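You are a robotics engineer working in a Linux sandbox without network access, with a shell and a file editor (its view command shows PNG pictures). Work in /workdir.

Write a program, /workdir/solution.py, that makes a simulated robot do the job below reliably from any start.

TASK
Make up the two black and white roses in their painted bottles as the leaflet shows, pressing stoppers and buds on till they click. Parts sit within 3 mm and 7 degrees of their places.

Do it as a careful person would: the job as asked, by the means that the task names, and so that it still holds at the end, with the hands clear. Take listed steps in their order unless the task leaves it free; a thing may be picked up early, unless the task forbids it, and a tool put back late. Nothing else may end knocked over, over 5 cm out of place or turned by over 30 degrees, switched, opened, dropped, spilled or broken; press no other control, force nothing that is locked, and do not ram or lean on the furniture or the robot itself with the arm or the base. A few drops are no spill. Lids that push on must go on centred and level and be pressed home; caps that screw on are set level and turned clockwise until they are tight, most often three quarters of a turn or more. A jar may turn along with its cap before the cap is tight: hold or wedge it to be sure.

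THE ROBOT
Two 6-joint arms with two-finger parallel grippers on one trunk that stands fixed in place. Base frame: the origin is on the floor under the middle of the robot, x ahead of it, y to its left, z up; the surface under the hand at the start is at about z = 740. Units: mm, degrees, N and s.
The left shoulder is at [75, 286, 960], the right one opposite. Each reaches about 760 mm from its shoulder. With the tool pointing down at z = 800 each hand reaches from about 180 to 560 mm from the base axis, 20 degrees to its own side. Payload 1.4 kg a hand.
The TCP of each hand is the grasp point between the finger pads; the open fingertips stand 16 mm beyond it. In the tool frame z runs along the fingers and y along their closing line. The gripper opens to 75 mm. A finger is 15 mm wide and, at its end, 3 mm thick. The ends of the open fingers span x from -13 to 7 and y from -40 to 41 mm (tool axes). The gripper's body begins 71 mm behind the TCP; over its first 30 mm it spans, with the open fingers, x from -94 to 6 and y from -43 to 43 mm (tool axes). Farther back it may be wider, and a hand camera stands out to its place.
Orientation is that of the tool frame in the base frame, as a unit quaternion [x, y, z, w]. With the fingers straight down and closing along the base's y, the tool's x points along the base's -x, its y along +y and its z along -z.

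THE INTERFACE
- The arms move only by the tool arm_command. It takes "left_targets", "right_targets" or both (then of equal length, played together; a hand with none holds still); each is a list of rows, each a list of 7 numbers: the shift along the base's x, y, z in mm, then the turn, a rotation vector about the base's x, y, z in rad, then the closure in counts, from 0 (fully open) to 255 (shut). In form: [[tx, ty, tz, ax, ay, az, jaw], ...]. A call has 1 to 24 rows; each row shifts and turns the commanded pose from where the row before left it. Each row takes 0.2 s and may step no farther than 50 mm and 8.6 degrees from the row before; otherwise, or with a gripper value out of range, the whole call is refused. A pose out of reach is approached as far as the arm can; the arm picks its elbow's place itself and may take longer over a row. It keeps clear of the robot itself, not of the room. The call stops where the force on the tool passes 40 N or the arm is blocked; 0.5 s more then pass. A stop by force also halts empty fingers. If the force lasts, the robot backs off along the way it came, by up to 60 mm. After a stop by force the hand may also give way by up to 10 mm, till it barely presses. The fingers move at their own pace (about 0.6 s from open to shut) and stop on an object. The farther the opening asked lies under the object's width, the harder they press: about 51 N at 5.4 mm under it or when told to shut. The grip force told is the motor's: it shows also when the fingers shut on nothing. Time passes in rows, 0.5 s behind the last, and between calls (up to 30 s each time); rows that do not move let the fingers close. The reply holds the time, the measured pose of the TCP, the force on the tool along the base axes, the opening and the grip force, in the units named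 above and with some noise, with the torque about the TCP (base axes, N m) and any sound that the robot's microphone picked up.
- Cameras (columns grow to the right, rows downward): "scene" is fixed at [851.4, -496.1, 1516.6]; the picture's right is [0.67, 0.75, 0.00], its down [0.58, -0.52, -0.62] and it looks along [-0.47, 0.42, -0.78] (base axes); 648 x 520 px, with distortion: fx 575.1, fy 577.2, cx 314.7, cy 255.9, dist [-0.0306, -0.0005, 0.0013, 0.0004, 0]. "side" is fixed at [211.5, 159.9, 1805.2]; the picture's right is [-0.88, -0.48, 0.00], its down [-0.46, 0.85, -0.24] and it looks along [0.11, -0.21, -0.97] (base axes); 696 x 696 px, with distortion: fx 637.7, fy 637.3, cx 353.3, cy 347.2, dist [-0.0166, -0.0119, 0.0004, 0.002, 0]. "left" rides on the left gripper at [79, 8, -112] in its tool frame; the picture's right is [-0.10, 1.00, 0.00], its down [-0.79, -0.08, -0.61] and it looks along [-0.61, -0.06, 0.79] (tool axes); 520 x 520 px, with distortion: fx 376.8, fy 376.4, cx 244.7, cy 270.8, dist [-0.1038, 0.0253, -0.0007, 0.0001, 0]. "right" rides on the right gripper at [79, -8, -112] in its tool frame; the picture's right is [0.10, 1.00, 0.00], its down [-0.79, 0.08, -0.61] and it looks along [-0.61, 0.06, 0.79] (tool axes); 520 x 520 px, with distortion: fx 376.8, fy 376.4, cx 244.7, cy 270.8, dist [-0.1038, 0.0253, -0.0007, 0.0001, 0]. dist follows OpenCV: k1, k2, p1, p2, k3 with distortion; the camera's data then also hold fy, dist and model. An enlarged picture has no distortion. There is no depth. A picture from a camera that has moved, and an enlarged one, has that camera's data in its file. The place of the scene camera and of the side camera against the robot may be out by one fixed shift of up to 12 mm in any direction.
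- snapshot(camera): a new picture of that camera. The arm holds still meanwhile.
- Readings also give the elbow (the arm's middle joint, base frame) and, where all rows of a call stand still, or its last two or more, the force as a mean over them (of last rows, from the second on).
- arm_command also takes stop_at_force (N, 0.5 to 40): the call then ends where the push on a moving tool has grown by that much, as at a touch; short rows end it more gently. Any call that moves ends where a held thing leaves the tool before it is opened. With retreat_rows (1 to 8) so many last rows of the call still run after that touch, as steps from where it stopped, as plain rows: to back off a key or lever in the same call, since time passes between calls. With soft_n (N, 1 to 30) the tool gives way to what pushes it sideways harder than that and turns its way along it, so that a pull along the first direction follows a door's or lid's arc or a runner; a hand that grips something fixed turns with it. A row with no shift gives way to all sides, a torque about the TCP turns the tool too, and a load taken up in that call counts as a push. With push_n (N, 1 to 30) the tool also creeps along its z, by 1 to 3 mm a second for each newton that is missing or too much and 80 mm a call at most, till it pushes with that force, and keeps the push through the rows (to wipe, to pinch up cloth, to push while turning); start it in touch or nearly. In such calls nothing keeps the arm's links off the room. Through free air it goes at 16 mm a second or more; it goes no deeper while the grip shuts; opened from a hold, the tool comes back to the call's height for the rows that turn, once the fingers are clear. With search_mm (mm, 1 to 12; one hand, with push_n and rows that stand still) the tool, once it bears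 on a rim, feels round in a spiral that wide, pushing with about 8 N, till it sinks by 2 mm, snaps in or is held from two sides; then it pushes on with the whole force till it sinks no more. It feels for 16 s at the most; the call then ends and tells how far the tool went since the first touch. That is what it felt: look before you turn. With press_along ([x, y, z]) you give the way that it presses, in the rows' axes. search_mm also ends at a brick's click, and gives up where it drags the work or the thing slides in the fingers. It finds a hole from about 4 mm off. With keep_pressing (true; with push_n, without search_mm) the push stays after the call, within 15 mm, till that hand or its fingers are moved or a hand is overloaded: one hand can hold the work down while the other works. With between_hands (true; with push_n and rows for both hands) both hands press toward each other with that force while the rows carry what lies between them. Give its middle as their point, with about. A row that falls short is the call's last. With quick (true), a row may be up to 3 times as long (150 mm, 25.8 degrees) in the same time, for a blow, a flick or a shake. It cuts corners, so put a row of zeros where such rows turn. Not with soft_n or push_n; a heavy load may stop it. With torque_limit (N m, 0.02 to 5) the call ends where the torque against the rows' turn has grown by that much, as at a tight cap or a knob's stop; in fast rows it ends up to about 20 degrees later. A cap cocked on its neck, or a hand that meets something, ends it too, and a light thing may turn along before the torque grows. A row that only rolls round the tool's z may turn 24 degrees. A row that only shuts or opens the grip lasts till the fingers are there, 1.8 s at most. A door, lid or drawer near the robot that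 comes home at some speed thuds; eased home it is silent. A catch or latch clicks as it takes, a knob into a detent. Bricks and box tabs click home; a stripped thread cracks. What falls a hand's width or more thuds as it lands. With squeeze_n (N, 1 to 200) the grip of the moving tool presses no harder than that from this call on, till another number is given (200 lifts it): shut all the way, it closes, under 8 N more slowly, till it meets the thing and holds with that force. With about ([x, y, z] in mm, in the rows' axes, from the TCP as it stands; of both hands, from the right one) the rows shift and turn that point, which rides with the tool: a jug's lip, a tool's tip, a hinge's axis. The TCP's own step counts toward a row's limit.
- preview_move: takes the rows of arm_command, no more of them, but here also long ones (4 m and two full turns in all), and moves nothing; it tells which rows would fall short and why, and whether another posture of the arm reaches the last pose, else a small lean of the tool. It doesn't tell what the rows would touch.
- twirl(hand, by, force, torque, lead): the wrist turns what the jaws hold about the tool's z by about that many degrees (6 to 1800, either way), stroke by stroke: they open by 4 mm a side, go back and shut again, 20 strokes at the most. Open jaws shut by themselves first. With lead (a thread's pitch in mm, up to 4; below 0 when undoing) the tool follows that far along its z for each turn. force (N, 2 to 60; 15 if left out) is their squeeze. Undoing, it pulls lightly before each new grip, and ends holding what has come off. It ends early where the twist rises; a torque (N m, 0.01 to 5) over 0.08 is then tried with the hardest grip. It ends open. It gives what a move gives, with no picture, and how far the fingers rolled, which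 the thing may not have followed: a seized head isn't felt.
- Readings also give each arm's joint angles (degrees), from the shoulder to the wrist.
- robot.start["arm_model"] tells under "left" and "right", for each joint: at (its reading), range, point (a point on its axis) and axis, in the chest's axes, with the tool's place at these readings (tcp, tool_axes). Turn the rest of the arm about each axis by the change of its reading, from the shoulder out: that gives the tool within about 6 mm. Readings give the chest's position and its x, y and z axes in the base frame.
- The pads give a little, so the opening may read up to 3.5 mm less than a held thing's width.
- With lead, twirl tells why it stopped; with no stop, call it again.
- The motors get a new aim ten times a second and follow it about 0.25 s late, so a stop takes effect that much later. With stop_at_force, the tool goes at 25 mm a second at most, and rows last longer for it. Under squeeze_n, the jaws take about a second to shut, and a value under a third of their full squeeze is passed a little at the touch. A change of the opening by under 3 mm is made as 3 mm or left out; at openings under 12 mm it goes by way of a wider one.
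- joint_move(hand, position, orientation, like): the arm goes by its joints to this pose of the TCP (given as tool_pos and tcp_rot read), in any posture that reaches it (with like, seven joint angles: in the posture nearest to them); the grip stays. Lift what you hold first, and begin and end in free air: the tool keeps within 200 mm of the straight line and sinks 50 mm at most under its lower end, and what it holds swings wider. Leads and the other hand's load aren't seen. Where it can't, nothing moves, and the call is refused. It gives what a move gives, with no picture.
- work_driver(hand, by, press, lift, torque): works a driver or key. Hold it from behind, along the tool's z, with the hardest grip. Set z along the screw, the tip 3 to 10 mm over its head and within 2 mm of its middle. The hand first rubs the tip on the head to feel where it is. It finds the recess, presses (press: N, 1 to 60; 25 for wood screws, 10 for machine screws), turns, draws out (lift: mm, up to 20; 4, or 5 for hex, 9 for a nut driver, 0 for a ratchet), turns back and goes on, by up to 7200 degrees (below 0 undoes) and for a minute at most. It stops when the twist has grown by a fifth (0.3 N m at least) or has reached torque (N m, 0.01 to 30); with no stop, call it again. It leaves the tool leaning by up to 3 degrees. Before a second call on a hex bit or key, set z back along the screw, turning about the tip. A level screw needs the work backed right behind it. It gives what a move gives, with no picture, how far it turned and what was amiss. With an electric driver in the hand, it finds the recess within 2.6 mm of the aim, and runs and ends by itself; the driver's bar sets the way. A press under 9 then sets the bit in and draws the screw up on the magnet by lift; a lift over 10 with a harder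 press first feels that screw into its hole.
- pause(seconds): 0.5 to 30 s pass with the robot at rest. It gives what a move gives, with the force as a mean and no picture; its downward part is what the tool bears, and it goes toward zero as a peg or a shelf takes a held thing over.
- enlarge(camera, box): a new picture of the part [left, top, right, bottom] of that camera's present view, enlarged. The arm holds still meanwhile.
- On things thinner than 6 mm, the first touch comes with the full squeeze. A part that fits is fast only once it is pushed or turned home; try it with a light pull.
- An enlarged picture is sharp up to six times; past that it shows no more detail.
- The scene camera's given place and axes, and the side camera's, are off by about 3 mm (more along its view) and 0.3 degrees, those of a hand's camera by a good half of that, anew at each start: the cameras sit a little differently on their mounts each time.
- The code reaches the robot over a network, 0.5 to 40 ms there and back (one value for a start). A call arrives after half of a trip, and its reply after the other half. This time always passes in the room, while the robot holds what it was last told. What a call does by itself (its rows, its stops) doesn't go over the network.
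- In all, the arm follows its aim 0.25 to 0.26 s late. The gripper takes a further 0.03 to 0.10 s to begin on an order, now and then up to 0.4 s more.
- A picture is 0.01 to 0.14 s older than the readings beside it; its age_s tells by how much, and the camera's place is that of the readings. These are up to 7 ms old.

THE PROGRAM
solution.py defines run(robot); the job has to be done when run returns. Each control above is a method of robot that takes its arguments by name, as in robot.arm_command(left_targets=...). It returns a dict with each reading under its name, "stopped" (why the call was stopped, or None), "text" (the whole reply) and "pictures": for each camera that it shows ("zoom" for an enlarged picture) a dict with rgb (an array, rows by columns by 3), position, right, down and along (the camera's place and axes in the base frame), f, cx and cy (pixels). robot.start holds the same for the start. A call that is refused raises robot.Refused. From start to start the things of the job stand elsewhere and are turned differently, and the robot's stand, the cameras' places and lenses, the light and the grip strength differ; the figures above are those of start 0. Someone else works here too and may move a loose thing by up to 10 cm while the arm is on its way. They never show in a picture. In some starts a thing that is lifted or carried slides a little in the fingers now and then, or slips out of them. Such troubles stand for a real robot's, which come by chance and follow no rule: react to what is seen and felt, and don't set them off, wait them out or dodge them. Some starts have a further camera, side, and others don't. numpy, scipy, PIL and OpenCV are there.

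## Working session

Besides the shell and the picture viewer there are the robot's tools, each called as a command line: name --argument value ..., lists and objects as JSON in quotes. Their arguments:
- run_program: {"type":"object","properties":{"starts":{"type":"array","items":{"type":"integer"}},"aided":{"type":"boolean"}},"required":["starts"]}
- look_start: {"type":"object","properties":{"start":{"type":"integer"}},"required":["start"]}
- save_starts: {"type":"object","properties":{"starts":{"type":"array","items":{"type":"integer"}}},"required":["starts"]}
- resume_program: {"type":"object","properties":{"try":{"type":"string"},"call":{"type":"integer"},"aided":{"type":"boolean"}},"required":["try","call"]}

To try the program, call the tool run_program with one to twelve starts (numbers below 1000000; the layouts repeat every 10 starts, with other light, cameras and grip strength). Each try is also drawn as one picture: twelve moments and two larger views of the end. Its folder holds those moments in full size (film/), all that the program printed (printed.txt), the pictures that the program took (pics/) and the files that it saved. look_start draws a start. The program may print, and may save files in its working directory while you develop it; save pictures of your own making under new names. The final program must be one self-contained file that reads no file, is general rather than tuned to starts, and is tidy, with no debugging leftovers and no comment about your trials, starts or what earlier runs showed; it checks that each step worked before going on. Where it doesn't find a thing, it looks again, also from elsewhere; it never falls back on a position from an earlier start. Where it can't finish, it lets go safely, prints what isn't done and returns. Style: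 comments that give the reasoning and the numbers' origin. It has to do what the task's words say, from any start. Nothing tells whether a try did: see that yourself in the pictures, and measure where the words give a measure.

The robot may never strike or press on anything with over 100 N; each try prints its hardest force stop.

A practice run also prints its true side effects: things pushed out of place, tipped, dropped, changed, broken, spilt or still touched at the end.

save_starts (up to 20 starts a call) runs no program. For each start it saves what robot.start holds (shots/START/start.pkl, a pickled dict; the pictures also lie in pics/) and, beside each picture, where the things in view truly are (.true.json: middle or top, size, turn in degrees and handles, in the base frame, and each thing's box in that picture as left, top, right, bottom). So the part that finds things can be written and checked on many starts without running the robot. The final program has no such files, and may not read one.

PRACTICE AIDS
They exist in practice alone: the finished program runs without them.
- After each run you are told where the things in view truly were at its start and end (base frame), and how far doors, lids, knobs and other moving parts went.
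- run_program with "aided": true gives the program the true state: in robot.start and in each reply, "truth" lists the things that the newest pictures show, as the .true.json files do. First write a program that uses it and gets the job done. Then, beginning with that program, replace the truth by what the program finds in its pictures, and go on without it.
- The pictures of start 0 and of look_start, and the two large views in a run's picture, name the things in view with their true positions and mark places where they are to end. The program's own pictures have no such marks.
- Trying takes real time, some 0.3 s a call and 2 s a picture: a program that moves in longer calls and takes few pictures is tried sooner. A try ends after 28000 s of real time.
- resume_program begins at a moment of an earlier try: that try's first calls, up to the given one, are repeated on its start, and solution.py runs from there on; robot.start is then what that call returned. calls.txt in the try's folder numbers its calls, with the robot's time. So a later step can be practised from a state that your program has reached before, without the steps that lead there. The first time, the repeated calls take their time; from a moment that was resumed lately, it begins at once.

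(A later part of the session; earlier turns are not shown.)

```bash
cd /workdir; cat src/k_find.py src/l_grip.py
```

```text
# --------------------------------------------------------------------------------------
# Finding things. Every view votes with its colours on what fills each small cell of space;
# the outlines of a blob of cells tell which part it may be and how it lies; edges decide.
# --------------------------------------------------------------------------------------

CELL = 4.0
COLOURS = ("black", "white", "green", "pink", "blue", "yellow")
FOUND = 0.33        # the support that tells a part from chance edges, which reach about 0.2
LEAFLET_SLOPE, LEAFLET_WIDTH, LEAFLET_TOP = 60, 420, 1010


def views_of(views, point, radius, count):
    """The nearest views that have a ball round the point free of the robot, from differing sides."""
    ball = point + radius * np.vstack([np.eye(3), -np.eye(3)])
    shown = {}
    for view in views:
        pixels, depth = view.project(ball)
        shown[view] = (view.inside(pixels) & (depth > 50) & (sample(view.clear, pixels) > 0)).mean()
    costs = {view: norm(view.eye - point) / share ** 2 for view, share in shown.items() if share > 0.6}
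    chosen = []
    while costs and len(chosen) < count:
        chosen.append(min(costs, key=costs.get))
        costs = {view: cost * (1 + np.exp(-angle(view.eye - point, chosen[-1].eye - point) / 15))
                 for view, cost in costs.items() if view is not chosen[-1]}
    return chosen


def find_base(base, views):
    """Lay its outline over what looks white at the height of its top, then fit it either way round."""
    points = np.stack(grid(np.arange(230, 640, 12), np.arange(-300, 300, 12), [BASE_TOP]), 1)
    white = seen = 0
    for view in views:
        pixels, depth = view.project(points)
        shown = view.inside(pixels) & (depth > 50) & (sample(view.clear, pixels) > 0)
        white, seen = white + shown * sample(view.mask("white").astype(np.uint8), pixels).astype(int), seen + shown
    points = points[white > 0.55 * seen + 1]
    x, y, yaw = grid(np.arange(280, 590, 6), np.arange(-200, 200, 6), np.arange(-40, 41, 8))
    poses = pose(about(Z, yaw), np.c_[x, y, np.full(len(x), BOARD_TOP)])
    counts = (np.abs(carry(inv(poses), points)[..., :2]) < [45, 95]).all(2).sum(1)
    best = counts >= counts.max() - 1
    middle = np.array([x[best].mean(), y[best].mean(), BOARD_TOP])
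    tries = [Body(BASE.shape, pose(about(Z, yaw[best].mean() + half), middle)) for half in (0, 180)]
    for body in tries:
        fit([body], views_of(views, body.middle, 45, 7), [loose([10, 10, 1], 0.2, 4)], reach=14, starts=60, rounds=5)
    body = max(tries, key=lambda body: body.support)
    note("base", at=body.T[:3, 3], support=[body.support for body in tries])
    if body.support < FOUND:
        raise Trouble("the marble base is not in sight")
    base.T = body.T


def find_leaflet(points):
    """A wedge that holds the leaflet's stand, from the features printed on it."""
    points = points[(points[:, 0] > 560) & (np.abs(points[:, 1]) < 450) & (points[:, 2] > TABLE_TOP + 3)]
    on, normal = flat_patch(points, LEAFLET_SLOPE, 1.5, 8) if len(points) > 12 else (None, None)
    if normal is None:
        return UNSEEN[1]
    middle, along = points[on].mean(0), unit(np.cross(Z, normal))
    up = np.cross(normal, along)
    low, high = np.sort((points[on] - middle) @ along)[[0, -1]]
    ends = min(low - 8, high + 8 - LEAFLET_WIDTH), max(high + 8, low - 8 + LEAFLET_WIDTH)
    foot, top = ((z - middle[2]) / up[2] * up for z in (TABLE_TOP, LEAFLET_TOP))
    note("leaflet", n=on.sum(), foot=middle + foot, span=[low, high], normal=normal * 100)
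    return Solid([middle + end * along + corner for end in ends for corner in (foot, top, top - (top - foot)[2] * Z)])


def blobs(views, known):
    """The colour and the cells of each lump on the bench. known: colours and solids of things
    that are accounted for; where a view shows their colour in their place, it casts no vote."""
    axes = [np.arange(*ends, CELL) for ends in (*REGION.T, (TABLE_TOP + 4, TABLE_TOP + 54))]
    cells = np.stack(grid(*axes), 1).astype(np.float32)
    kinds = len(COLOURS)
    votes = np.zeros((len(cells), 2 * kinds + 2), np.uint8)      # for each colour, void for each, other, unseen
    for view in views:
        code = np.full(view.clear.shape, 2 * kinds, np.uint8)
        for n, colour in enumerate(COLOURS):
            explained = view.cover([solid for own, solid in known if own == colour])
            code[view.mask(colour)] = n + kinds * cv2.dilate(explained, np.ones((5, 5), np.uint8))[view.mask(colour)]
        code[view.clear == 0] = 2 * kinds + 1
        pixels, depth = view.project(cells)
        shown = np.flatnonzero(view.inside(pixels) & (depth > 50) & (depth < 750))
        column, row = pixels[shown].round().astype(int).T
        votes[shown, code[row, column]] += 1
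    total, out = votes[:, :-1].sum(1), []
    for n, colour in enumerate(COLOURS):
        filled = np.flatnonzero((votes[:, n] >= 3) & (votes[:, n] > 0.62 * (total - votes[:, n + kinds])))
        filled = filled[clearance([solid for _, solid in known], cells[filled, None], 0.0, 5.0) > 2]
        block = np.zeros([len(axis) for axis in axes], bool)
        block.flat[filled] = True
        labels = ndimage.label(block, np.ones((3, 3, 3)))[0].ravel()[filled]
        out += [(colour, cells[filled[labels == k]].astype(float)) for k in np.flatnonzero(np.bincount(labels) >= 6)]
    return out


def touching_planes(views, colour, cells, reach):
    """Planes through the cameras that touch the blob's outline in their pictures, as outward
    normals and offsets from the origin."""
    middle, planes = cells.mean(0), []
    ways = ring(1, 0, 12)[:, :2]
    for view in views_of(views, middle, 12, 8):
        pixels, depth = view.project(cells)
        core = np.zeros(view.clear.shape, np.uint8)
        cv2.fillConvexPoly(core, cv2.convexHull(pixels.round().astype(np.int32)), 1)
        near = cv2.distanceTransform(1 - core, cv2.DIST_L2, 3) < reach * view.f / depth.mean()
        mask = (view.mask(colour, reach > 20) & near).astype(np.uint8) * view.clear
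        mask = cv2.morphologyEx(mask, cv2.MORPH_OPEN, np.ones((3, 3)))
        labels = cv2.connectedComponents(mask)[1]
        shown = np.argwhere(np.isin(labels, labels[(core & mask) > 0]))[:, ::-1]
        if len(shown) < 12:
            continue
        tips = shown[(shown @ ways.T).argmax(0)]
        normals = unit(np.cross(view.rays(tips + ways @ [[0, 1], [-1, 0]] + 0.5 * ways), view.rays(tips + 0.5 * ways)))
        # Where the robot or the picture's border cuts the outline off, it is not the thing's own.
        whole = view.inside(tips + 2 * ways) & (sample(view.clear, tips + 2 * ways) > 0)
        planes.append(np.c_[normals, normals @ view.eye][whole])
    return np.vstack(planes + [np.zeros((0, 4))])


def poses_between(kind, planes, middle, rng, count=4):
    """A few differing poses in which a part touches the planes best, each with its misfit.
    Poses in which it can rest are favoured, and the first is always upright."""
    normals, offsets = planes[:, :3], planes[:, 3] - planes[:, :3] @ middle
    rim = kind.rim - kind.shape.middle

    def misfits(R):
        gaps = offsets - ((normals @ R).astype(np.float32) @ rim.T.astype(np.float32)).max(2)
        shift = np.zeros((len(R), 3))
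        for width in (20, 5, 2.5, 1.5):
            weight = 1 / (1 + ((gaps - shift @ normals.T) / width) ** 2)
            H = (weight @ (normals[:, :, None] * normals[:, None]).reshape(-1, 9)).reshape(-1, 3, 3) + 1e-3 * np.eye(3)
            shift = np.linalg.solve(H, ((weight * gaps) @ normals)[..., None])[..., 0]
        favour = 0.25 * (R[:, 2, 2] > 0.98) + 0.12 * ((R[:, 2] @ kind.rests.T).min(1) < -0.98)
        return np.log1p(((gaps - shift @ normals.T) / 1.5) ** 2).mean(1) - favour, shift

    upright = about(Z, np.arange(0, 360, 6))
    R = np.concatenate([upright, Rotation.random(700, random_state=0).as_matrix()])
    costs, out = misfits(R)[0], []
    for _ in range(count):
        best = R[costs[:None if out else len(upright)].argmin()]
        costs[kind.apart(R, best) < 35] = np.inf
        for width in (10, 4):
            tries = turn(rng.normal(size=(60, 3)) * width * (np.arange(60) > 0)[:, None]) @ best
            cost, shift = misfits(tries)
            best = tries[cost.argmin()]
        out.append((cost.min(), pose(best, middle + shift[cost.argmin()] - best @ kind.shape.middle)))
    return out


def stem_poses(bench, views, planes, middle, rng):
    """Only a stem's cap has a colour. So it is tried standing there, and lying with the rod pointing every way."""
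    cost, cap = min(poses_between(CAP, planes, middle, rng), key=lambda option: option[0])
    if cost > 1.5:
        return []
    middle, (yaw, tilt) = carry(cap, CAP.shape.middle), grid(np.arange(0, 360, 7.5), (81, 95, 109))
    R = np.concatenate([[np.eye(3)], about(Z, yaw) @ about(Y, tilt)])
    bodies = [Body(STEM.shape, T) for T in pose(R, middle - R @ CAP.shape.middle)]
    views = views_of(views, middle, 45, 4)
    for body in bodies:
        fit([body], views, [loose(3, 4)], bench.screens(), reach=7, starts=5, rounds=1)
    return [(cost, body.T) for body in sorted(bodies, key=lambda body: -body.support)[:2]]


def fit_part(part, views, others, shift=2.0, tilt=6.0):
    """Fit one part from about its pose. Petals and facets are tried at several turns."""
    period = part.kind.period if part.kind.period < 180 else 0
    tries = [Body(part.shape, part.T @ pose(about(Z, spin)), part.tint) for spin in np.arange(0, period or 1, 20)]
    for body in tries:
        fit([body], views, [loose(shift, tilt, 10, body.T)], others, reach=2 * shift + 1, starts=12)
    best = max(tries, key=lambda body: body.support)
    part.T, part.support, part.supports, part.seen = best.T, best.support, best.supports, best.seen


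def explain(bench, views, colour, cells, kinds, reach, rng):
    """Parts of the given kinds that the blob might be, each fitted to the edges."""
    if not kinds or np.ptp(cells, axis=0).max() > 170:
        return []
    # The cells end below a bottle's neck.
    planes = touching_planes(views, colour, cells, 85 if colour in ("pink", "blue") else reach)
    if len(planes) < 18:
        return []
    options = [(cost, kind, T) for kind in kinds - {STEM} for cost, T in poses_between(kind, planes, cells.mean(0), rng)]
    if STEM in kinds:
        options += [(cost, STEM, T) for cost, T in stem_poses(bench, views, planes, cells.mean(0), rng)]
    options.sort(key=lambda option: option[0])
    guesses = [Part(kind, colour, T) for cost, kind, T in options[:5] if cost < min(options[0][0] + 0.35, 1.5 + reach / 35)]
    for guess in guesses:
        fit_part(guess, views_of(views, guess.middle, 0.7 * guess.shape.radius, 6), bench.screens())
    note("lump", colour=colour, at=cells.mean(0), cells=len(cells), best=str([(o[1].name, round(float(o[0]), 2)) for o in options[:2]]), fits=str([(g.kind.name, round(float(g.support), 2)) for g in guesses]))
    return guesses


def find_parts(bench, views, wanted):
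    """Look for the wanted parts in the views; those not found are left without a pose."""
    rng = np.random.default_rng(0)
    for part in wanted:
        # Most are where they were last seen, or in their holders.
        holder = HOLDERS.get((part.kind, part.colour))
        if part.T is None and holder:
            part.T = bench.board @ pose(p=holder)
        if part.T is not None:
            fit_part(part, views_of(views, part.middle, min(20, 0.7 * part.shape.radius), 6), bench.screens([part]), 1.5, 1.5)
            note("as before", part, support=part.support)
            part.T = part.T if part.support > FOUND * (1 if holder else 1.2) else None
    known = [("white", bench.leaflet)] + [(part.colour, solid) for part in bench.standing() for solid in part.solids()]
    lumps = blobs(views, known)
    # Thin leaves fill no cells, so for what is still missing the outline is followed farther out.
    for reach in (14, 40):
        guesses = []
        for lump in lumps:
            kinds = {part.kind for part in wanted if part.T is None and part.colour == lump[0]}
            guesses += [(guess, lump) for guess in explain(bench, views, *lump, kinds, reach, rng)]
        for guess, lump in sorted(guesses, key=lambda entry: -entry[0].support):
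            free = [part for part in wanted if part.T is None and (part.kind, part.colour) == (guess.kind, guess.colour)]
            if free and guess.support > FOUND and any(lump is other for other in lumps):
                free[0].T, free[0].support = guess.T, guess.support
                lumps = [other for other in lumps if other is not lump and norm(other[1].mean(0) - guess.middle) > 0.7 * guess.shape.radius]
    # Of two like parts, the one that lies farther left goes on the left rose.
    for one, two in itertools.combinations([part for part in wanted if part.T is not None], 2):
        if str(one) == str(two) and one.middle[1] < two.middle[1]:
            one.T, two.T = two.T, one.T
    # Whatever else is big enough to be real is kept clear of. Blobs come out too large and too
    # tall, and those along the near border are the floor beyond the table's edge.
    boxes = [box(*np.percentile(cells, [3, 97], 0).T.clip(None, 780) + [0, 0.1]) for _, cells in lumps if len(cells) > 400]
    middles = np.array([part.middle for part in bench.standing()])
    bench.clutter = [solid for solid in boxes if solid.distance(middles).min() > 25 and solid.low[0] > REGION[0, 0]]


# --------------------------------------------------------------------------------------
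# Choosing a grip. Thousands of random ones are sifted by reach and by clearance.
# --------------------------------------------------------------------------------------

HOVER = 14.0        # mm over its hole or the stem's tip at which a part is first looked at
LET_GO = 6.0        # mm by which the fingers open to let go
LIFT = 45.0         # mm by which a part is raised from the bench before it is carried


def backed(T, distance):
    """Tool poses drawn back along the fingers."""
    return shifted(T, -distance * T[..., :3, 2])


class Plan:
    """How one arm takes a part and where it lets go of it.

    grasp: the tool in the part's frame.  opening: of the fingers as they come.  goal: the part's
    pose at the end.  drop: how far above its place it must be let go for the fingers to stay
    clear; None if it is only set aside, to be gripped anew.
    """

    def __init__(self, cost, arm, hold, grasp, opening, goal, drop=None):
        self.cost, self.arm, self.hold, self.grasp = cost, arm, hold, grasp
        self.opening, self.goal, self.drop = opening, goal, drop


class Planner:
    """Plans for one part on the bench as it stands."""

    def __init__(self, bench, part, arms, rng):
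        self.bench, self.arms, self.part, self.kind, self.rng = bench, arms, part, part.kind, rng
        self.solids = bench.solids([part])
        self.floors = [solid for solid in self.solids if solid.high[2] < BOARD_TOP + 3]
        self.things = [solid for solid in self.solids if solid not in self.floors]

    @cached_property
    def later(self):
        """The planner for the time when the part's turn has come."""
        return Planner(*self.bench.when_due(self.part), self.arms, self.rng)

    @staticmethod
    def strain(arm, poses):
        """A cost for little room at the joints' ends, which corrections need; inf out of reach."""
        q = arm.errors.joints(poses)
        room = np.minimum(q - np.maximum(arm.limits[:, 0], [-180, -180, 45, -180, 0, -180]), arm.limits[:, 1] - q).min(-1)
        return np.where(Space(arm, []).within_limits(q), np.maximum(18 - room, 0), np.inf)

    @staticmethod
    def gaps(arm, poses, solids, opening):
        q = arm.errors.joints(poses)
        return Space(arm, solids, gap=opening).gaps(q.reshape(-1, 6), 12.0).reshape(q.shape[:-1])

    def access(self, arm, poses, opening):
        """A cost for little room round the fingers as they come to tool poses; inf if there is none."""
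        room, height = np.zeros(len(poses)), self.gaps(arm, poses, self.floors, opening)
        rows = np.flatnonzero(height > 0.5)
        way = [backed(poses[rows], d) for d in (0, 8, 20, 45, 70)] + [shifted(poses[rows], d * Z) for d in (20, LIFT)]
        room[rows] = self.gaps(arm, np.stack(way), self.things, opening).min(0)
        return np.where(room > 1, 40 / np.maximum(room, 1) + 12 / np.maximum(height, 0.5), np.inf)

    def takes(self, arm, hold, T, grasps, costs, enough):
        """The rows of the grasps that work on the part at T, with their openings and costs."""
        picks = T @ grasps
        costs = costs + 0.7 * self.strain(arm, picks) + 0.1 * angle(picks[:, :3, 2], -Z)
        order = np.argsort(costs)[:np.isfinite(costs).sum()]
        gripped = [self.kind.hulls[hold.hull]]
        beside = [hull for hull in self.kind.hulls if hull not in gripped]
        found = np.zeros((0, 3))
        # In a tight spot the fingers open less, and may brush a leaf of the part itself.
        for spare, tested, brush in ((16, 4 * enough, 1), (16, 12 * enough, 1), (7, 40 * enough, -2)):
            rows, opening = np.setdiff1d(order[:tested], found[:, 0]), min(hold.width + spare, OPEN)
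            tight = np.zeros(len(grasps))
            for hulls, gap, need in ((beside, hold.width, brush), (beside, opening, brush), (gripped, opening, 2)):
                hand = hand_spheres(gap, arm.side)
                room = clearance(hulls, carry(grasps[rows], hand[:, :3]), hand[:, 3])
                tight[rows] = np.maximum(tight[rows], 2 - room)
                rows = rows[room > need]
            totals = costs[rows] + self.access(arm, picks[rows], opening) + 16 - spare + 20 * tight[rows]
            found = np.vstack([found, np.c_[rows, np.full(len(rows), opening), totals][np.isfinite(totals)]])
            if len(found) >= enough:
                break
        return found[:, 0].astype(int), found[:, 1], found[:, 2]

    def placings(self, arm, hold, grasps, costs, T=None):
        """Plans that bring the part to its place: from the pose T, or as it is held if there is none."""
        travel = self.bench.travel(self.part)
        step = {PLATE: 0, SPRIG: 180}.get(self.kind, 1)         # between the turns that it may have
        goals = self.bench.place_of(self.part) @ pose(about(Z, step * self.rng.integers(360, size=len(grasps))))
        places = goals @ grasps
        costs = costs + 1.5 * self.strain(arm, np.stack([places, shifted(places, (travel + HOVER) * Z)])).sum(0)
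        if T is None:
            rows = np.argsort(costs)[:min(np.isfinite(costs).sum(), 150)]
            openings, costs, need = 0 * rows, costs[rows], -0.5
        else:
            (rows, openings, costs), need = self.takes(arm, hold, T, grasps, costs, 40), 1
        heights, opening = np.r_[0.5:14:2, np.linspace(15, travel + HOVER, 2 + int(travel / 12))], hold.width + LET_GO
        clear = self.gaps(arm, shifted(places[rows], heights[:, None, None] * Z), self.solids, opening) > need
        drops = heights[np.argmax(np.logical_and.accumulate(clear[::-1])[::-1], 0)]
        leaving = np.stack([backed(shifted(places[rows], drops[:, None] * Z), d) for d in (8, 20, 45)])
        leaving = self.gaps(arm, leaving, self.solids, opening) > need - 0.5
        good = clear[-1] & leaving[:2].all(0) & (drops < (1 if self.kind in PRESSED else min(travel - 6, 13 - need)))
        costs = costs + 1.2 * drops + 60 * ~leaving[2]
        return [Plan(costs[i], arm, hold, grasps[rows[i]], openings[i], goals[rows[i]], drops[i]) for i in np.flatnonzero(good)]

    def direct(self, T):
        """The best plan that takes the part from T straight to its place, or None."""
        plans = [plan for hold, arm in itertools.product(self.kind.holds, self.arms)
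                 for plan in self.placings(arm, hold, *hold.grasps(self.rng, 6000, False), T)]
        return min(plans, key=lambda plan: plan.cost, default=None)

    def set_downs(self, arm, hold, grasps, openings, costs):
        """Plans that leave the part, held by one of the grasps, at rest on a free spot of the board."""
        rng, count = self.rng, 12000
        # On its thin edges the plate would fall over.
        rests = np.array([X, -X]) if self.kind is PLATE else np.vstack([-Z, self.kind.rests])
        # The fingers have to come from above, and lie about level with each other.
        odds = (grasps[:, :3, 2] @ rests.T > 0.35) * np.exp(-(grasps[:, :3, 1] @ rests.T / 0.2) ** 2) + 1e-9
        odds[:, 0] *= 5
        which, rest = np.unravel_index(rng.choice(odds.size, count, p=odds.ravel() / odds.sum()), odds.shape)
        downs = rests[rest]
        R = about(Z, rng.uniform(0, 360, count)) @ swing(downs, -Z)
        spots = rng.uniform([-95, 150, 0.8], [110, 320, 0.8], (count, 3))        # beside the roses, on the board
        spots[::2, 1] *= -1
        spots = carry(self.bench.board, spots)
        spots -= R @ self.kind.shape.middle * [1, 1, 0] + np.outer((R[:, 2] @ self.kind.rim.T).min(1), Z)
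        goals = pose(R, spots)
        puts = goals @ grasps[which]
        costs = costs[which] + 0.7 * self.strain(arm, puts) + 0.1 * angle(puts[:, :3, 2], -Z)
        # The more room it has there, the more ways there are to grip it.
        rows = np.flatnonzero(np.isfinite(costs))
        room = clearance([solid for solid in self.things if solid.high[2] > BOARD_TOP], carry(goals[rows], self.kind.skin), 0.0)
        costs[rows] += np.where(room > 8, 30 - room, np.inf)
        plans = []
        for upright in (True, False):
            own = np.where((R[:, 2, 2] > 0.99) == upright, costs + rng.uniform(0, 15, count), np.inf)
            rows = np.argsort(own)[:min(np.isfinite(own).sum(), 200)]
            totals = costs[rows] + self.access(arm, puts[rows], hold.width + LET_GO)
            plans += [Plan(total, arm, hold, grasps[which[row]], openings[which[row]], goals[row])
                      for row, total in zip(rows, totals) if total < np.inf][:12]
        return plans

    def best_set_down(self, plans):
        """The plan after which the part is easiest to put in its place, or else nearest upright."""
        plans.sort(key=lambda plan: plan.cost + 0.2 * angle(plan.goal[:3, 2], Z))
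        scored = []
        for plan in plans[:24]:
            after = self.later.direct(plan.goal)
            scored.append((plan.cost + (after.cost if after else 200 + angle(plan.goal[:3, 2], Z)), plan))
            if sum(score < 200 for score, _ in scored) >= 3:
                break
        if not scored:
            raise Trouble("no grip reaches the %s" % self.part)
        return min(scored, key=lambda entry: entry[0])[1]

    def grips(self, count=30000):
        """For each arm and hold, the grasps of any pitch that reach the part, their openings and costs."""
        for hold, arm in itertools.product(self.kind.holds, self.arms):
            grasps, costs = hold.grasps(self.rng, count, True)
            rows, openings, costs = self.takes(arm, hold, self.part.T, grasps, costs, 150)
            if len(rows):
                yield arm, hold, grasps[rows], openings, costs

    def choice(self):
        return max((len(grasps) for _, _, grasps, _, _ in self.grips()), default=0)

    def will_be_shut_in(self):
        """Whether the roses will bar nearly all grasps by the time that the part's turn has come."""
        if norm(self.part.middle - self.bench.base.middle) > 230:
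            return False
        later = self.later.choice()
        return later < 25 and self.choice() > 3 * later + 10

    def plan(self):
        part, due = self.part, self.bench.is_due(self.part)
        if self.kind is SLEEVE:
            # Its ends are alike: whichever suits better is the top.
            ends = [(self.later.direct(T), T) for T in (part.T, part.T @ SLEEVE.end_over_end)]
            part.T = min(ends, key=lambda end: end[0].cost if end[0] else 999 - end[1][2, 2])[1]
        plan = due and self.direct(part.T)
        if plan:
            return plan
        if self.kind is PLATE:      # once it lies flat, no grip on it can stand it in its slot
            raise Trouble("no grip reaches the %s" % part)
        count = 30000 if self.choice() > 60 else 250000         # few grasps fit in an awkward spot
        return self.best_set_down([plan for grips in self.grips(count) for plan in self.set_downs(*grips)])

    def onward(self, arm, hold, to_place):
        """A plan for the part as the arm now holds it."""
        grasps = np.tile(inv(self.part.grip), (400, 1, 1))
        plans = self.placings(arm, hold, grasps, np.zeros(400)) if to_place and self.bench.is_due(self.part) else []
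        if plans:
            return min(plans, key=lambda plan: plan.cost)
        return self.best_set_down(self.set_downs(arm, hold, grasps[:1], [0], np.zeros(1)))
```

```bash
cd /workdir; cat src/e_plan.py src/f_calib.py src/g_fit.py
```

```text
# --------------------------------------------------------------------------------------
# Free space and paths.
# --------------------------------------------------------------------------------------

class Space:
    """What one arm, with a given opening and load, has to keep clear of."""

    SPARE = 3.0         # degrees kept from the joints' ends: a command runs ahead of its joint

    def __init__(self, arm, solids, other=None, gap=None, load=None, others_way=()):
        self.arm, self.solids = arm, TRUNK + list(solids)
        self.hand = hand_spheres(max(arm.gap, OPEN * (1 - arm.jaw / 255)) if gap is None else gap, arm.side)
        if load is not None:
            self.hand = np.vstack([self.hand, np.c_[load, np.full(len(load), 1.0)]])
        self.other = None
        if other is not None:
            postures = np.array([other.q, *others_way])
            centres, sizes = Space(other, []).spheres(postures)
            self.other = centres.reshape(-1, 3), np.tile(sizes, len(postures))

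    def spheres(self, q):
        errors = self.arm.errors
        true = q + errors.bend(q)
        links, radii = link_spheres(errors.chain, true)
        hand = carry(errors.chain.forward(true), self.hand[:, :3])
        return np.concatenate([hand, links], -2), np.r_[self.hand[:, 3], radii]

    def within_limits(self, q):
        low, high = self.arm.limits.T
        with np.errstate(invalid="ignore"):
            # With the elbow nearly straight, small moves of the tool need big ones of the joints.
            return ((q > low + self.SPARE) & (q < high - self.SPARE)).all(-1) & (q[..., 2] > 40)

    def gaps(self, q, far=30.0):
        """The clearance in each of the postures q (n x 6); -99 where the joints cannot go."""
        out = np.full(len(q), -99.0)
        valid = np.flatnonzero(self.within_limits(q))
        for rows in np.array_split(valid, len(valid) // 400 + 1) if len(valid) else []:
            points, radii = self.spheres(q[rows])
            out[rows] = clearance(self.solids, points, radii, far)
            if self.other is not None:
                out[rows] = np.minimum(out[rows], self.gaps_to_other(points, radii))
        return out

    def gaps_to_other(self, points, radii):
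        # The controller demands some 30 mm more between the arms than these spheres need, so every
        # third of the small ones will do.
        centres, sizes = self.other
        own, others = ((r > 13) | (np.arange(len(r)) % 3 == 0) for r in (radii, sizes))
        others &= ((centres > points.min((0, 1)) - 150) & (centres < points.max((0, 1)) + 150)).all(1)
        points, radii, centres, sizes = points[:, own], radii[own], centres[others], sizes[others]
        square = (points ** 2).sum(-1)[..., None] + (centres ** 2).sum(-1) - 2 * points @ centres.T
        return (np.sqrt(np.maximum(square, 0)) - sizes - radii[:, None]).min((1, 2), initial=np.inf) - 30

    def line(self, a, b):
        """Postures from a to b, so close together that no point of the hand moves over some 10 mm."""
        sweep = np.abs(b - a) @ [8, 8, 7, 4, 3, 2]
        return np.linspace(a, b, int(sweep / 14) + 2)

    def path(self, goal, rng, margin=14.0):
        """Waypoints to the goal: a straight line of the joints if that is free, else two random trees."""
        start = self.arm.q
        low, high = self.arm.limits.T
        start = np.clip(start, low + self.SPARE + 0.1, high - self.SPARE - 0.1)
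        start[2] = max(start[2], 40.1)
        ends = np.array([start, goal])
        end_gaps, ease = self.gaps(ends), 1

        def free_part(a, b):
            """The free postures from a toward b. Near its ends a path may be as tight as they are."""
            line = self.line(a, b)
            away = np.abs(line[:, None] - ends) @ [8, 8, 7, 4, 3, 2]
            need = np.minimum(margin, (end_gaps - 0.5 * ease + 0.1 / ease * away).min(1))
            blocked = np.flatnonzero(self.gaps(line, margin + 1) < need)
            return (line, True) if not len(blocked) else (line[:blocked[0]], False)

        if end_gaps[1] < -50:
            raise Trouble("the %s arm cannot reach that far" % self.arm.name)
        if free_part(start, goal)[1]:
            return [goal]
        trees = [[[start]], [[goal]]]
        for count in range(900):
            ease = 1 + count // 150         # the way out of a narrow place may stay narrow for long
            own, far = trees[count % 2], trees[1 - count % 2]
            aim = start + (goal - start) * rng.uniform() + rng.normal([0, -10, -8, 5, 0, 0], [18, 15, 18, 20, 20, 25])
            branch = min(own, key=lambda b: norm(b[-1] - aim))
            if count % 6 > 3:
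                # Out of a narrow place the tool gets best by a straight shift, mostly upward.
                branch = own[rng.integers(len(own))]
                aim = self.arm.errors.joints(shifted(self.arm.errors.tool(branch[-1]), rng.normal([0, 0, 45], 40)))
                if np.isnan(aim).any():
                    continue
            line, _ = free_part(branch[-1], aim)
            if len(line) < 5:
                continue
            own.append(branch + [line[-3]])
            match = min(far, key=lambda b: norm(b[-1] - own[-1][-1]))
            if free_part(own[-1][-1], match[-1])[1]:
                way = own[-1] + match[::-1]
                way = way[::-1] if count % 2 else way
                short = [0]
                while short[-1] < len(way) - 1:
                    i = short[-1]
                    short.append(next(j for j in range(len(way) - 1, i, -1) if j == i + 1 or free_part(way[i], way[j])[1]))
                return [way[i] for i in short[1:]]
        raise Trouble("no free path for the %s arm" % self.arm.name)


# --------------------------------------------------------------------------------------
# Calibration. The hands truly lie millimetres and degrees from where they are read, but the
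# difference is a smooth function of the joints (see Errors). It is found by following
# features of the bench through the hands' pictures.
# --------------------------------------------------------------------------------------

BASE_TOP = 777.0


def feature_tracks(views):
    """Features seen in three views or more, as arrays of view, track and pixel."""
    sift = cv2.SIFT_create(700, contrastThreshold=0.012, enable_precise_upscale=True)
    found = []
    for view in views:
        keys, codes = sift.detectAndCompute(cv2.cvtColor(view.rgb, cv2.COLOR_RGB2GRAY), view.clear)
        pixels = np.array([key.pt for key in keys]).reshape(-1, 2)
        spots = view.on_plane(pixels, 760)
        keep = (spots[:, 0] > 230) & (spots[:, 0] < 1000) & (np.abs(spots[:, 1]) < 700)
        codes = np.zeros((0, 128), np.float32) if codes is None else codes[keep]
        found.append((pixels[keep], np.sqrt(codes / codes.sum(1, keepdims=True)), spots[keep, :2]))
    parent = {}

    def root(node):
        while parent.setdefault(node, node) != node:
            node = parent[node]
        return node

    for i, j in itertools.combinations(range(len(views)), 2):
        (pa, ca, sa), (pb, cb, sb) = found[i], found[j]
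        if min(len(pa), len(pb)) < 14:
            continue
        # Uncalibrated, the two rays of one feature meet the bench some centimetres apart.
        apart = (sa ** 2).sum(1)[:, None] + (sb ** 2).sum(1) - 2 * sa @ sb.T
        like = np.where(apart < 130 ** 2, ca @ cb.T, 0)
        best, (second, first) = like.argmax(1), np.partition(like, -2, axis=1)[:, -2:].T
        good = (1 - first < 0.55 * (1 - second)) & (first > 0.87) & (like.argmax(0)[best] == np.arange(len(pa)))
        pairs = np.flatnonzero(good)
        if len(pairs) >= 14:
            _, agree = cv2.findFundamentalMat(pa[pairs], pb[best[pairs]], cv2.FM_RANSAC, 1.0, 0.99, 500)
            if agree is not None and agree.sum() >= 12:
                for a in pairs[agree.ravel() > 0]:
                    parent[root((i, a))] = root((j, best[a]))
    tracks = {}
    for node in list(parent):
        tracks.setdefault(root(node), []).append(node)
    tracks = [t for t in tracks.values() if len(t) >= 3 and len({v for v, _ in t}) == len(t)]
    if len(tracks) < 100:
        raise Trouble("too few features of the bench to calibrate the arms")
    rows = [(v, k, *found[v][0][n]) for k, track in enumerate(tracks) for v, n in track]
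    rows = np.array(rows)
    return rows[:, 0].astype(int), rows[:, 1].astype(int), rows[:, 2:]


def flat_patch(points, slope, tolerance, within):
    """The biggest set of points on one plane of about that slope (degrees); its mask and normal."""
    rng = np.random.default_rng(0)
    a, b, c = points[rng.integers(len(points), size=(3, 1500))]
    normals = unit(np.cross(b - a, c - a))
    normals *= np.where(normals[:, 2:] < 0, -1, 1)
    on = np.abs(normals @ points.T - (normals * a).sum(1)[:, None]) < tolerance
    on &= (np.abs(angle(normals, Z) - slope) < within)[:, None] & (norm(normals) > 0.5)[:, None]
    on = on[on.sum(1).argmax()]
    if on.sum() < 12:
        return on, None
    normal = np.linalg.svd(points[on] - points[on].mean(0), full_matrices=False)[2][2]
    return on, normal * np.sign(normal[2])


def adjust(arms, views, tracks):
    """Bundle adjustment of the cameras' poses, tied to the arms' models. Returns the features' places."""
    which, track, pixels = tracks
    count, size = len(views), len(Errors.MEAN)
    T = np.array([view.T for view in views])
    K = np.array([view.K for view in views])[which]
    spots = np.array([views[v].on_plane(p, 765) for v, p in zip(which, pixels)])
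    points = np.array([np.median(spots[track == k], 0) for k in range(track.max() + 1)])
    unmodelled = np.array([0.35] * 3 + [0.06] * 3)      # what the model leaves over: mm, degrees
    marble = np.zeros(len(points), bool)
    for step in range(32):
        offset = points[track] - T[which, :3, 3]
        seen = np.einsum("nij,nkj,nk->ni", K, T[which, :3, :3], offset)
        depth = np.maximum(seen[:, 2:], 30)
        misfit = seen[:, :2] / depth - pixels
        by_point = (K[:, :2] - (seen[:, :2] / depth)[..., None] * Z) @ np.swapaxes(T[which, :3, :3], 1, 2)
        by_point /= depth[..., None]
        by_camera = np.concatenate([-by_point, np.radians(np.cross(by_point, offset[:, None]))], 2)
        # Wrong matches fade out as the scale of the robust weight shrinks to the pixel noise.
        weight = 1 / (1 + (misfit ** 2).sum(1) / max(0.6, 30 * 0.7 ** step) ** 2) / 0.5 ** 2
        by_both = np.concatenate([by_camera, by_point], 2)
        blocks = np.einsum("n,nki,nkj->nij", weight, by_both, by_both)
        pulls = np.einsum("n,nki,nk->ni", weight, by_both, misfit)
        own, pull = np.zeros((count, 6, 6)), np.zeros((count, 6))
        firm, drag = np.tile(1e-4 * np.eye(3), (len(points), 1, 1)), np.zeros((len(points), 3))
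        link = np.zeros((len(points), count, 6, 3))
        np.add.at(own, which, blocks[:, :6, :6])
        np.add.at(pull, which, pulls[:, :6])
        np.add.at(firm, track, blocks[:, 6:, 6:])
        np.add.at(drag, track, pulls[:, 6:])
        if step in (16, 22):
            # The arms alone do not tell what is level. The veined top of the base does.
            near = (np.abs(points - [420, 0, BASE_TOP]) < [110, 170, 12]).all(1)
            marble[near] = flat_patch(points[near], 0, 0.6, 4)[0]
        firm[marble, 2, 2] += 1 / 0.4 ** 2
        drag[marble, 2] += (points[marble, 2] - BASE_TOP) / 0.4 ** 2
        link[track, which] = blocks[:, :6, 6:]
        link, soft = link.reshape(len(points), -1, 3), np.linalg.inv(firm)
        H, g = np.zeros((6 * count + 2 * size,) * 2), np.zeros(6 * count + 2 * size)
        H[:6 * count, :6 * count] = block_diag(*own) - np.tensordot(link @ soft, link, ([0, 2], [0, 2]))
        g[:6 * count] = pull.ravel() - np.einsum("pij,pj->i", link @ soft, drag)
        for n, arm in enumerate(arms):
            mine = [i for i, view in enumerate(views) if view.arm is arm]
            q = np.array([views[i].q for i in mine])
            trials = arm.errors.values + np.vstack([np.zeros(size), 0.01 * np.eye(size)])
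            models = [Errors(arm.side, arm.given_mount, values) for values in trials]
            gaps = np.array([step_to(m.tool(q) @ m.mount, T[mine]) / unmodelled for m in models])
            rows = np.zeros((6 * len(mine) + size, len(g)))
            columns = 6 * count + n * size + np.arange(size)
            rows[:-size, columns] = (gaps[1:] - gaps[0]).reshape(size, -1).T / 0.01
            rows[np.arange(6 * len(mine)), (6 * np.array(mine)[:, None] + np.arange(6)).ravel()] = \
                np.tile(1 / unmodelled, len(mine))
            rows[-size:, columns] = np.diag(1 / Errors.SPREAD)
            H += rows.T @ rows
            g += rows.T @ np.r_[gaps[0].ravel(), (arm.errors.values - Errors.MEAN) / Errors.SPREAD]
        change = -np.linalg.solve(H, g)
        T = nudged(T, change[:6 * count].reshape(-1, 6))
        points -= np.einsum("pij,pj->pi", soft, drag + change[:6 * count] @ link)
        for arm, part in zip(arms, change[6 * count:].reshape(2, size)):
            arm.errors = Errors(arm.side, arm.given_mount, arm.errors.values + part)
    for view, placed in zip(views, T):
        view.screens = [solid.at(placed @ inv(view.T)) for solid in view.screens]
        view.T = placed
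    sound = np.bincount(track[norm(misfit) < 1], minlength=len(points)) >= 3
    return points[sound & (np.trace(soft, axis1=1, axis2=2) < 3.0 ** 2)]



def balance_colours(arms, views):
    """Each hand's camera always sees its own grey gripper, which serves as a grey card."""
    for arm in arms:
        greys = [view.rgb[cv2.erode(view.cover(view.screens), np.ones((15, 15), np.uint8)) > 0].mean(0)
                 for view in views if view.arm is arm]
        arm.balance = GRIPPER_GREY / np.median(greys, 0)


# --------------------------------------------------------------------------------------
# Fitting a known shape to the edges in calibrated pictures.
# --------------------------------------------------------------------------------------

class Shape:
    """A triangle mesh. Each loft is an array (rings, points, 3) that closes on itself both ways.
    Loops are further edges, drawn on its faces."""

    def __init__(self, *lofts, loops=()):
        self.lines = np.concatenate([np.zeros((2, 0, 3))] + [[loop, np.roll(loop, 1, 0)] for loop in loops], 1)
        self.vertices = np.vstack([loft.reshape(-1, 3) for loft in lofts])
        faces, first = [], 0
        for loft in lofts:
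            a = first + np.arange(loft[..., 0].size).reshape(loft.shape[:2])
            b, d = np.roll(a, -1, 1), np.roll(a, -1, 0)
            c = np.roll(b, -1, 0)
            faces += [np.stack(corners, -1).reshape(-1, 3) for corners in ((a, b, c), (a, c, d))]
            first += a.size
        self.faces = np.vstack(faces)
        self.triangles = self.vertices[self.faces]
        a, b, c = self.triangles.transpose(1, 0, 2)
        normals = np.cross(b - a, c - a)
        self.areas, self.normals = norm(normals) / 2, unit(normals)
        self.offsets = (self.normals * a).sum(1)
        pairs = self.faces[:, [0, 1, 1, 2, 2, 0]].reshape(-1, 2)
        order = np.lexsort(np.sort(pairs, 1).T)
        ends, sides = pairs[order][::2], (order // 3).reshape(-1, 2)
        real = (self.areas[sides] > 0.02).any(1) & (norm(self.vertices[ends[:, 0]] - self.vertices[ends[:, 1]]) > 0.1)
        self.ends, self.sides = ends[real], sides[real]
        self.sharp = angle(*self.normals[self.sides.T]) > 50
        self.middle = (self.vertices.min(0) + self.vertices.max(0)) / 2
        self.radius = norm(self.vertices - self.middle).max()

    def hides(self, eye, points):
        """Which points lie behind a face, by more than the model's own roughness."""
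        a, b, c = (self.triangles[(self.normals @ eye > self.offsets + 0.5) & (self.areas > 0.02)] - eye).transpose(1, 0, 2)
        duals = np.array([np.cross(b, c), np.cross(c, a), np.cross(a, b)]) / (a * np.cross(b, c)).sum(1)[:, None]
        rays = points - eye
        shares = (rays - 0.8 * unit(rays)).astype(np.float32) @ duals.transpose(0, 2, 1).astype(np.float32)
        return ((shares.min(0) > 0) & (shares.sum(0) > 1)).any(1)


class Body:
    """A shape at a pose. tint is the colour of its surface, if it has only one."""

    def __init__(self, shape, T, tint=None):
        self.shape, self.T, self.tint = shape, T, tint

    @property
    def middle(self):
        return carry(self.T, self.shape.middle)

    def hides(self, eye, points):
        hidden = np.zeros(len(points), bool)
        rays = unit(points - eye)
        near = norm(np.cross(rays, self.middle - eye)) < self.shape.radius
        if near.any():
            hidden[near] = self.shape.hides(carry(inv(self.T), eye), carry(inv(self.T), points[near]))
        return hidden

    def outline(self, view, others=(), count=300):
        """Points spread over the edges that the view shows of it, and the edges' directions there.
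        These run so that a face of the body is seen on their left."""
        shape = self.shape
        eye = carry(inv(self.T), view.eye)
        one, two = (shape.normals @ eye > shape.offsets)[shape.sides.T]
        ends = np.where(one[:, None], shape.ends, shape.ends[:, ::-1])[(one != two) | (one & shape.sharp)]
        start, end = np.concatenate([shape.vertices[ends.T], shape.lines], 1)
        along = start + np.linspace(0, 1, 7)[:, None, None] * (end - start)
        in_view = view.inside(view.project(carry(self.T, along))[0]).any(0)
        lengths = norm(np.cross(end - start, unit(start - eye))) * (in_view + 1e-6)
        marks = (np.arange(count) + 0.5) / count * lengths.sum()
        edge = np.searchsorted(np.cumsum(lengths), marks)
        left = (np.cumsum(lengths)[edge] - marks) / lengths[edge]
        points = carry(self.T, end[edge] - left[:, None] * (end - start)[edge])
        ways = unit(end - start)[edge] @ self.T[:3, :3].T
        pixels, depth = view.project(points)
        keep = np.flatnonzero(view.inside(pixels, 4) & (depth > 20))
        for thing in (self, *others):
            keep = keep[~thing.hides(view.eye, points[keep])]
        for solid in view.screens:
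            keep = keep[~solid.hides(view.eye, points[keep], 0.7)]
        return points[keep], ways[keep]


def nearby_edges(view, points, ways, reach, colour):
    """For each point: the way across its edge as the view sees it, the distances (mm) that way to
    the few best edges in the picture, their strengths (0 to 1), and the size of a pixel. An edge
    without the colour on the body's side is probably not the body's, and counts less."""
    pixels, depth = view.project(points)
    across = unit(np.cross(ways, points - view.eye))
    normals = view.project(points + 0.1 * across)[0] - pixels
    tangents = unit(view.project(points + 0.1 * ways)[0] - pixels)
    normals -= (normals * tangents).sum(1)[:, None] * tangents
    pixel, normals = 0.1 / norm(normals), unit(normals)
    span = int(np.clip(reach / np.median(pixel), 5, 90))
    spots = pixels[:, None] + np.arange(-span, span + 1)[:, None] * normals[:, None]
    xx, xy, yy = np.moveaxis(sample(view.slopes, spots), -1, 0) * view.inside(spots)
    nx, ny = normals.T[..., None].astype(np.float32)
    power = np.maximum(nx * nx * xx + 2 * nx * ny * xy + ny * ny * yy, 0)
    before, here, after = (np.sqrt(power[:, cut]) for cut in (slice(-2), slice(1, -1), slice(2, None)))
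    peak = (here > before) & (here >= after) & (here > 0.6) & (power > 0.8 * (xx + yy))[:, 1:-1]
    where = np.arange(1 - span, span) + (after - before) / np.maximum(4 * here - 2 * before - 2 * after, 1e-6)
    strength = np.where(peak, here ** 2 / (1 + here ** 2), 0)
    if colour:
        mask, aside = view.mask(colour, 35).astype(np.float32), ((1.7 + 0.3 / pixel)[:, None] * normals)[:, None]
        strength *= 0.25 + 0.75 * sample(mask, spots + aside)[:, 1:-1]
    best = np.argsort(-strength * (1 - 0.3 * np.abs(np.linspace(-1, 1, 2 * span - 1))), 1)[:, :7]
    return (across, np.take_along_axis(where, best, 1).clip(-span, span) * pixel[:, None],
            np.take_along_axis(strength, best, 1), pixel)


def likely_shifts(across, where, strength, reach):
    """The three sideways shifts at which an outline meets most edges, and their odds. Where edges
    run side by side, small steps from the expected place would end on the wrong ones."""
    steps = np.linspace(-reach, reach, 25, dtype=np.float32)
    shifts = np.stack(grid(steps, steps), 1)
    off = where.astype(np.float32) - (shifts @ across.T.astype(np.float32))[..., None]
    near = np.maximum(1 - (off / max(0.7, reach / 7)) ** 2, 0)
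    score = (strength.astype(np.float32) * near).max(2).mean(1) - 0.03 * (norm(shifts) / reach) ** 2
    score = score.reshape(25, 25).astype(np.float32)
    score = np.where(score == cv2.dilate(score, np.ones((3, 3))), score, -1).ravel()
    best = np.argsort(-score)[:3]
    odds = np.exp(8 * score[best].astype(float))
    return shifts[best], odds / odds.sum()


def fit(bodies, views, spreads, others=(), reach=4.0, starts=20, rounds=3):
    """Move the bodies till their edges lie on those in the views.

    spreads: for each body, how far off it may be (6 x 6 covariance of a nudge about its middle).
    Each view may also be off sideways by its own doubt; the bodies share that, so they are found
    more exactly against each other than against the room. Leaves on each body its support (the
    share of its outline that met an edge, less the share that would by chance), and for each view
    that share (supports) and how much of the outline was in it (seen). Returns how far the bodies
    appear shifted in each view.
    """
    rng = np.random.default_rng(0)
    pairs = list(itertools.product(range(len(bodies)), range(len(views))))
    # The unknowns: a nudge for each body, a slip for each view, and a depth for each pair of them.
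    slips = 6 * len(bodies)
    depths = slips + 2 * len(views)
    spread = block_diag(*spreads, *[view.doubt ** 2 * np.eye(2) for view in views], np.eye(len(pairs)))
    moved = np.zeros(len(spread))
    for body in bodies:
        body.support, body.supports, body.seen = 0.0, np.zeros(len(views)), np.zeros(len(views))
    for count in range(rounds):
        rows, guesses = [], []
        for n, (b, v) in enumerate(pairs):
            body, view = bodies[b], views[v]
            points, ways = body.outline(view, [*others, *(other for other in bodies if other is not body)])
            if len(points) < 8:
                continue
            # Apparent size says little of distance: 0.1 mm in the model is 3% of the stem's radius.
            sight = points.mean(0) - view.eye
            girth = np.sqrt(max(np.linalg.eigvalsh(np.cov(np.cross(points, unit(sight)).T))[1], 9))
            spread[depths + n, depths + n] = 1 + (0.12 * norm(sight) / girth) ** 2
            axes, own = np.c_[view.T[:3, :2], unit(sight)], [slips + 2 * v, slips + 2 * v + 1, depths + n]
            across, where, strength, pixel = nearby_edges(view, points + axes @ moved[own], ways, reach, body.tint)
            note("slip", body, view, axes @ moved[own])
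            A = np.zeros((len(points), len(spread)))
            A[:, 6 * b:6 * b + 6] = np.c_[across, np.radians(np.cross(points - body.middle, across))]
            A[:, own] = across @ axes
            fine = np.hypot(0.55 * pixel, 0.1 + 0.002 * body.shape.radius)
            rows.append((A, where, strength, fine, np.full(len(A), n), np.maximum(reach, 5 * pixel)))
            shifts, odds = likely_shifts(across[::2] @ axes[:, :2], where[::2], strength[::2], reach)
            guesses.append(shifts[np.r_[0, rng.choice(3, 60, p=odds)]] @ (across @ axes[:, :2]).T)
        if not rows:
            break
        A, where, strength, fine, pair, span = map(np.concatenate, zip(*rows))
        firm, squares = np.linalg.inv(spread), (A[:, :, None] * A[:, None]).reshape(len(A), -1)
        # Several starts, each narrowing from its own width: the present poses, poses scattered as
        # far as the search reaches, and those that give the likely shifts in all views.
        x = rng.multivariate_normal(0 * moved, spread, starts if count == 0 else 4)
        x *= np.minimum(1, 0.5 * reach / np.maximum((x @ A.T).std(1), 1e-6))[:, None]
        x[:2] = 0
        wide = np.r_[0.05, 0.5, rng.uniform(0.1, 0.4, len(x) - 2)] * reach
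        guesses = np.hstack(guesses)
        guesses = guesses[np.sort(np.unique(guesses @ rng.normal(size=len(A)), return_index=True)[1])[:starts]]
        x = np.vstack([x, np.linalg.solve(A.T @ A + firm, (guesses @ A - moved @ firm).T).T])
        wide = np.r_[wide, np.full(len(guesses), 0.1 * reach)][:, None]
        for step in range(14):
            width = np.maximum(fine, wide * 0.75 ** step * (step < 12))
            off = where - (x @ A.T)[..., None]
            like = strength * np.exp(-0.5 * (off / width[..., None]) ** 2)
            total = like.sum(2)
            # Neighbouring points err alike, so some eight of them count as one measurement.
            weight = 1 / (0.15 + total) / width ** 2 / 8
            H = ((weight * total) @ squares).reshape(len(x), len(moved), -1) + firm
            pull = (weight * (like * off).sum(2)) @ A - (x + moved) @ firm
            x += np.linalg.solve(H, pull[..., None])[..., 0]
        best = np.argmax(np.log1p(total / 0.3).sum(1) / 8 - 0.5 * (((x + moved) @ firm) * (x + moved)).sum(1))
        moved += x[best]
        met = (strength * (np.abs(off[best]) < 2 * fine[:, None])).max(1) - np.minimum(strength.sum(1) * fine / span, 0.5)
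        met, seen = (np.bincount(pair, weights, len(pairs)).reshape(len(bodies), -1) for weights in (met, None))
        for b, body in enumerate(bodies):
            step = x[best, 6 * b:6 * b + 6]
            body.T = nudged(body.T, np.r_[step[:3] + (np.eye(3) - turn(step[3:])) @ (body.middle - body.T[:3, 3]), step[3:]])
            body.support, body.supports = met[b].sum() / max(seen[b].sum(), 40), met[b] / np.maximum(seen[b], 20)
            body.seen = seen[b] / 300
        reach = max(0.6 * reach, 2.0)
    return [view.T[:3, :2] @ slip for view, slip in zip(views, moved[slips:depths].reshape(-1, 2))]


def loose(shift, tilt, spin=None, T=np.eye(4)):
    """A covariance of so many mm (one number, or one for each axis of T) and degrees."""
    sizes = np.r_[np.ones(3) * shift, np.ones(2) * tilt, tilt if spin is None else spin]
    axes = block_diag(T[:3, :3], T[:3, :3])
    return axes @ np.diag(sizes ** 2.0) @ axes.T
```

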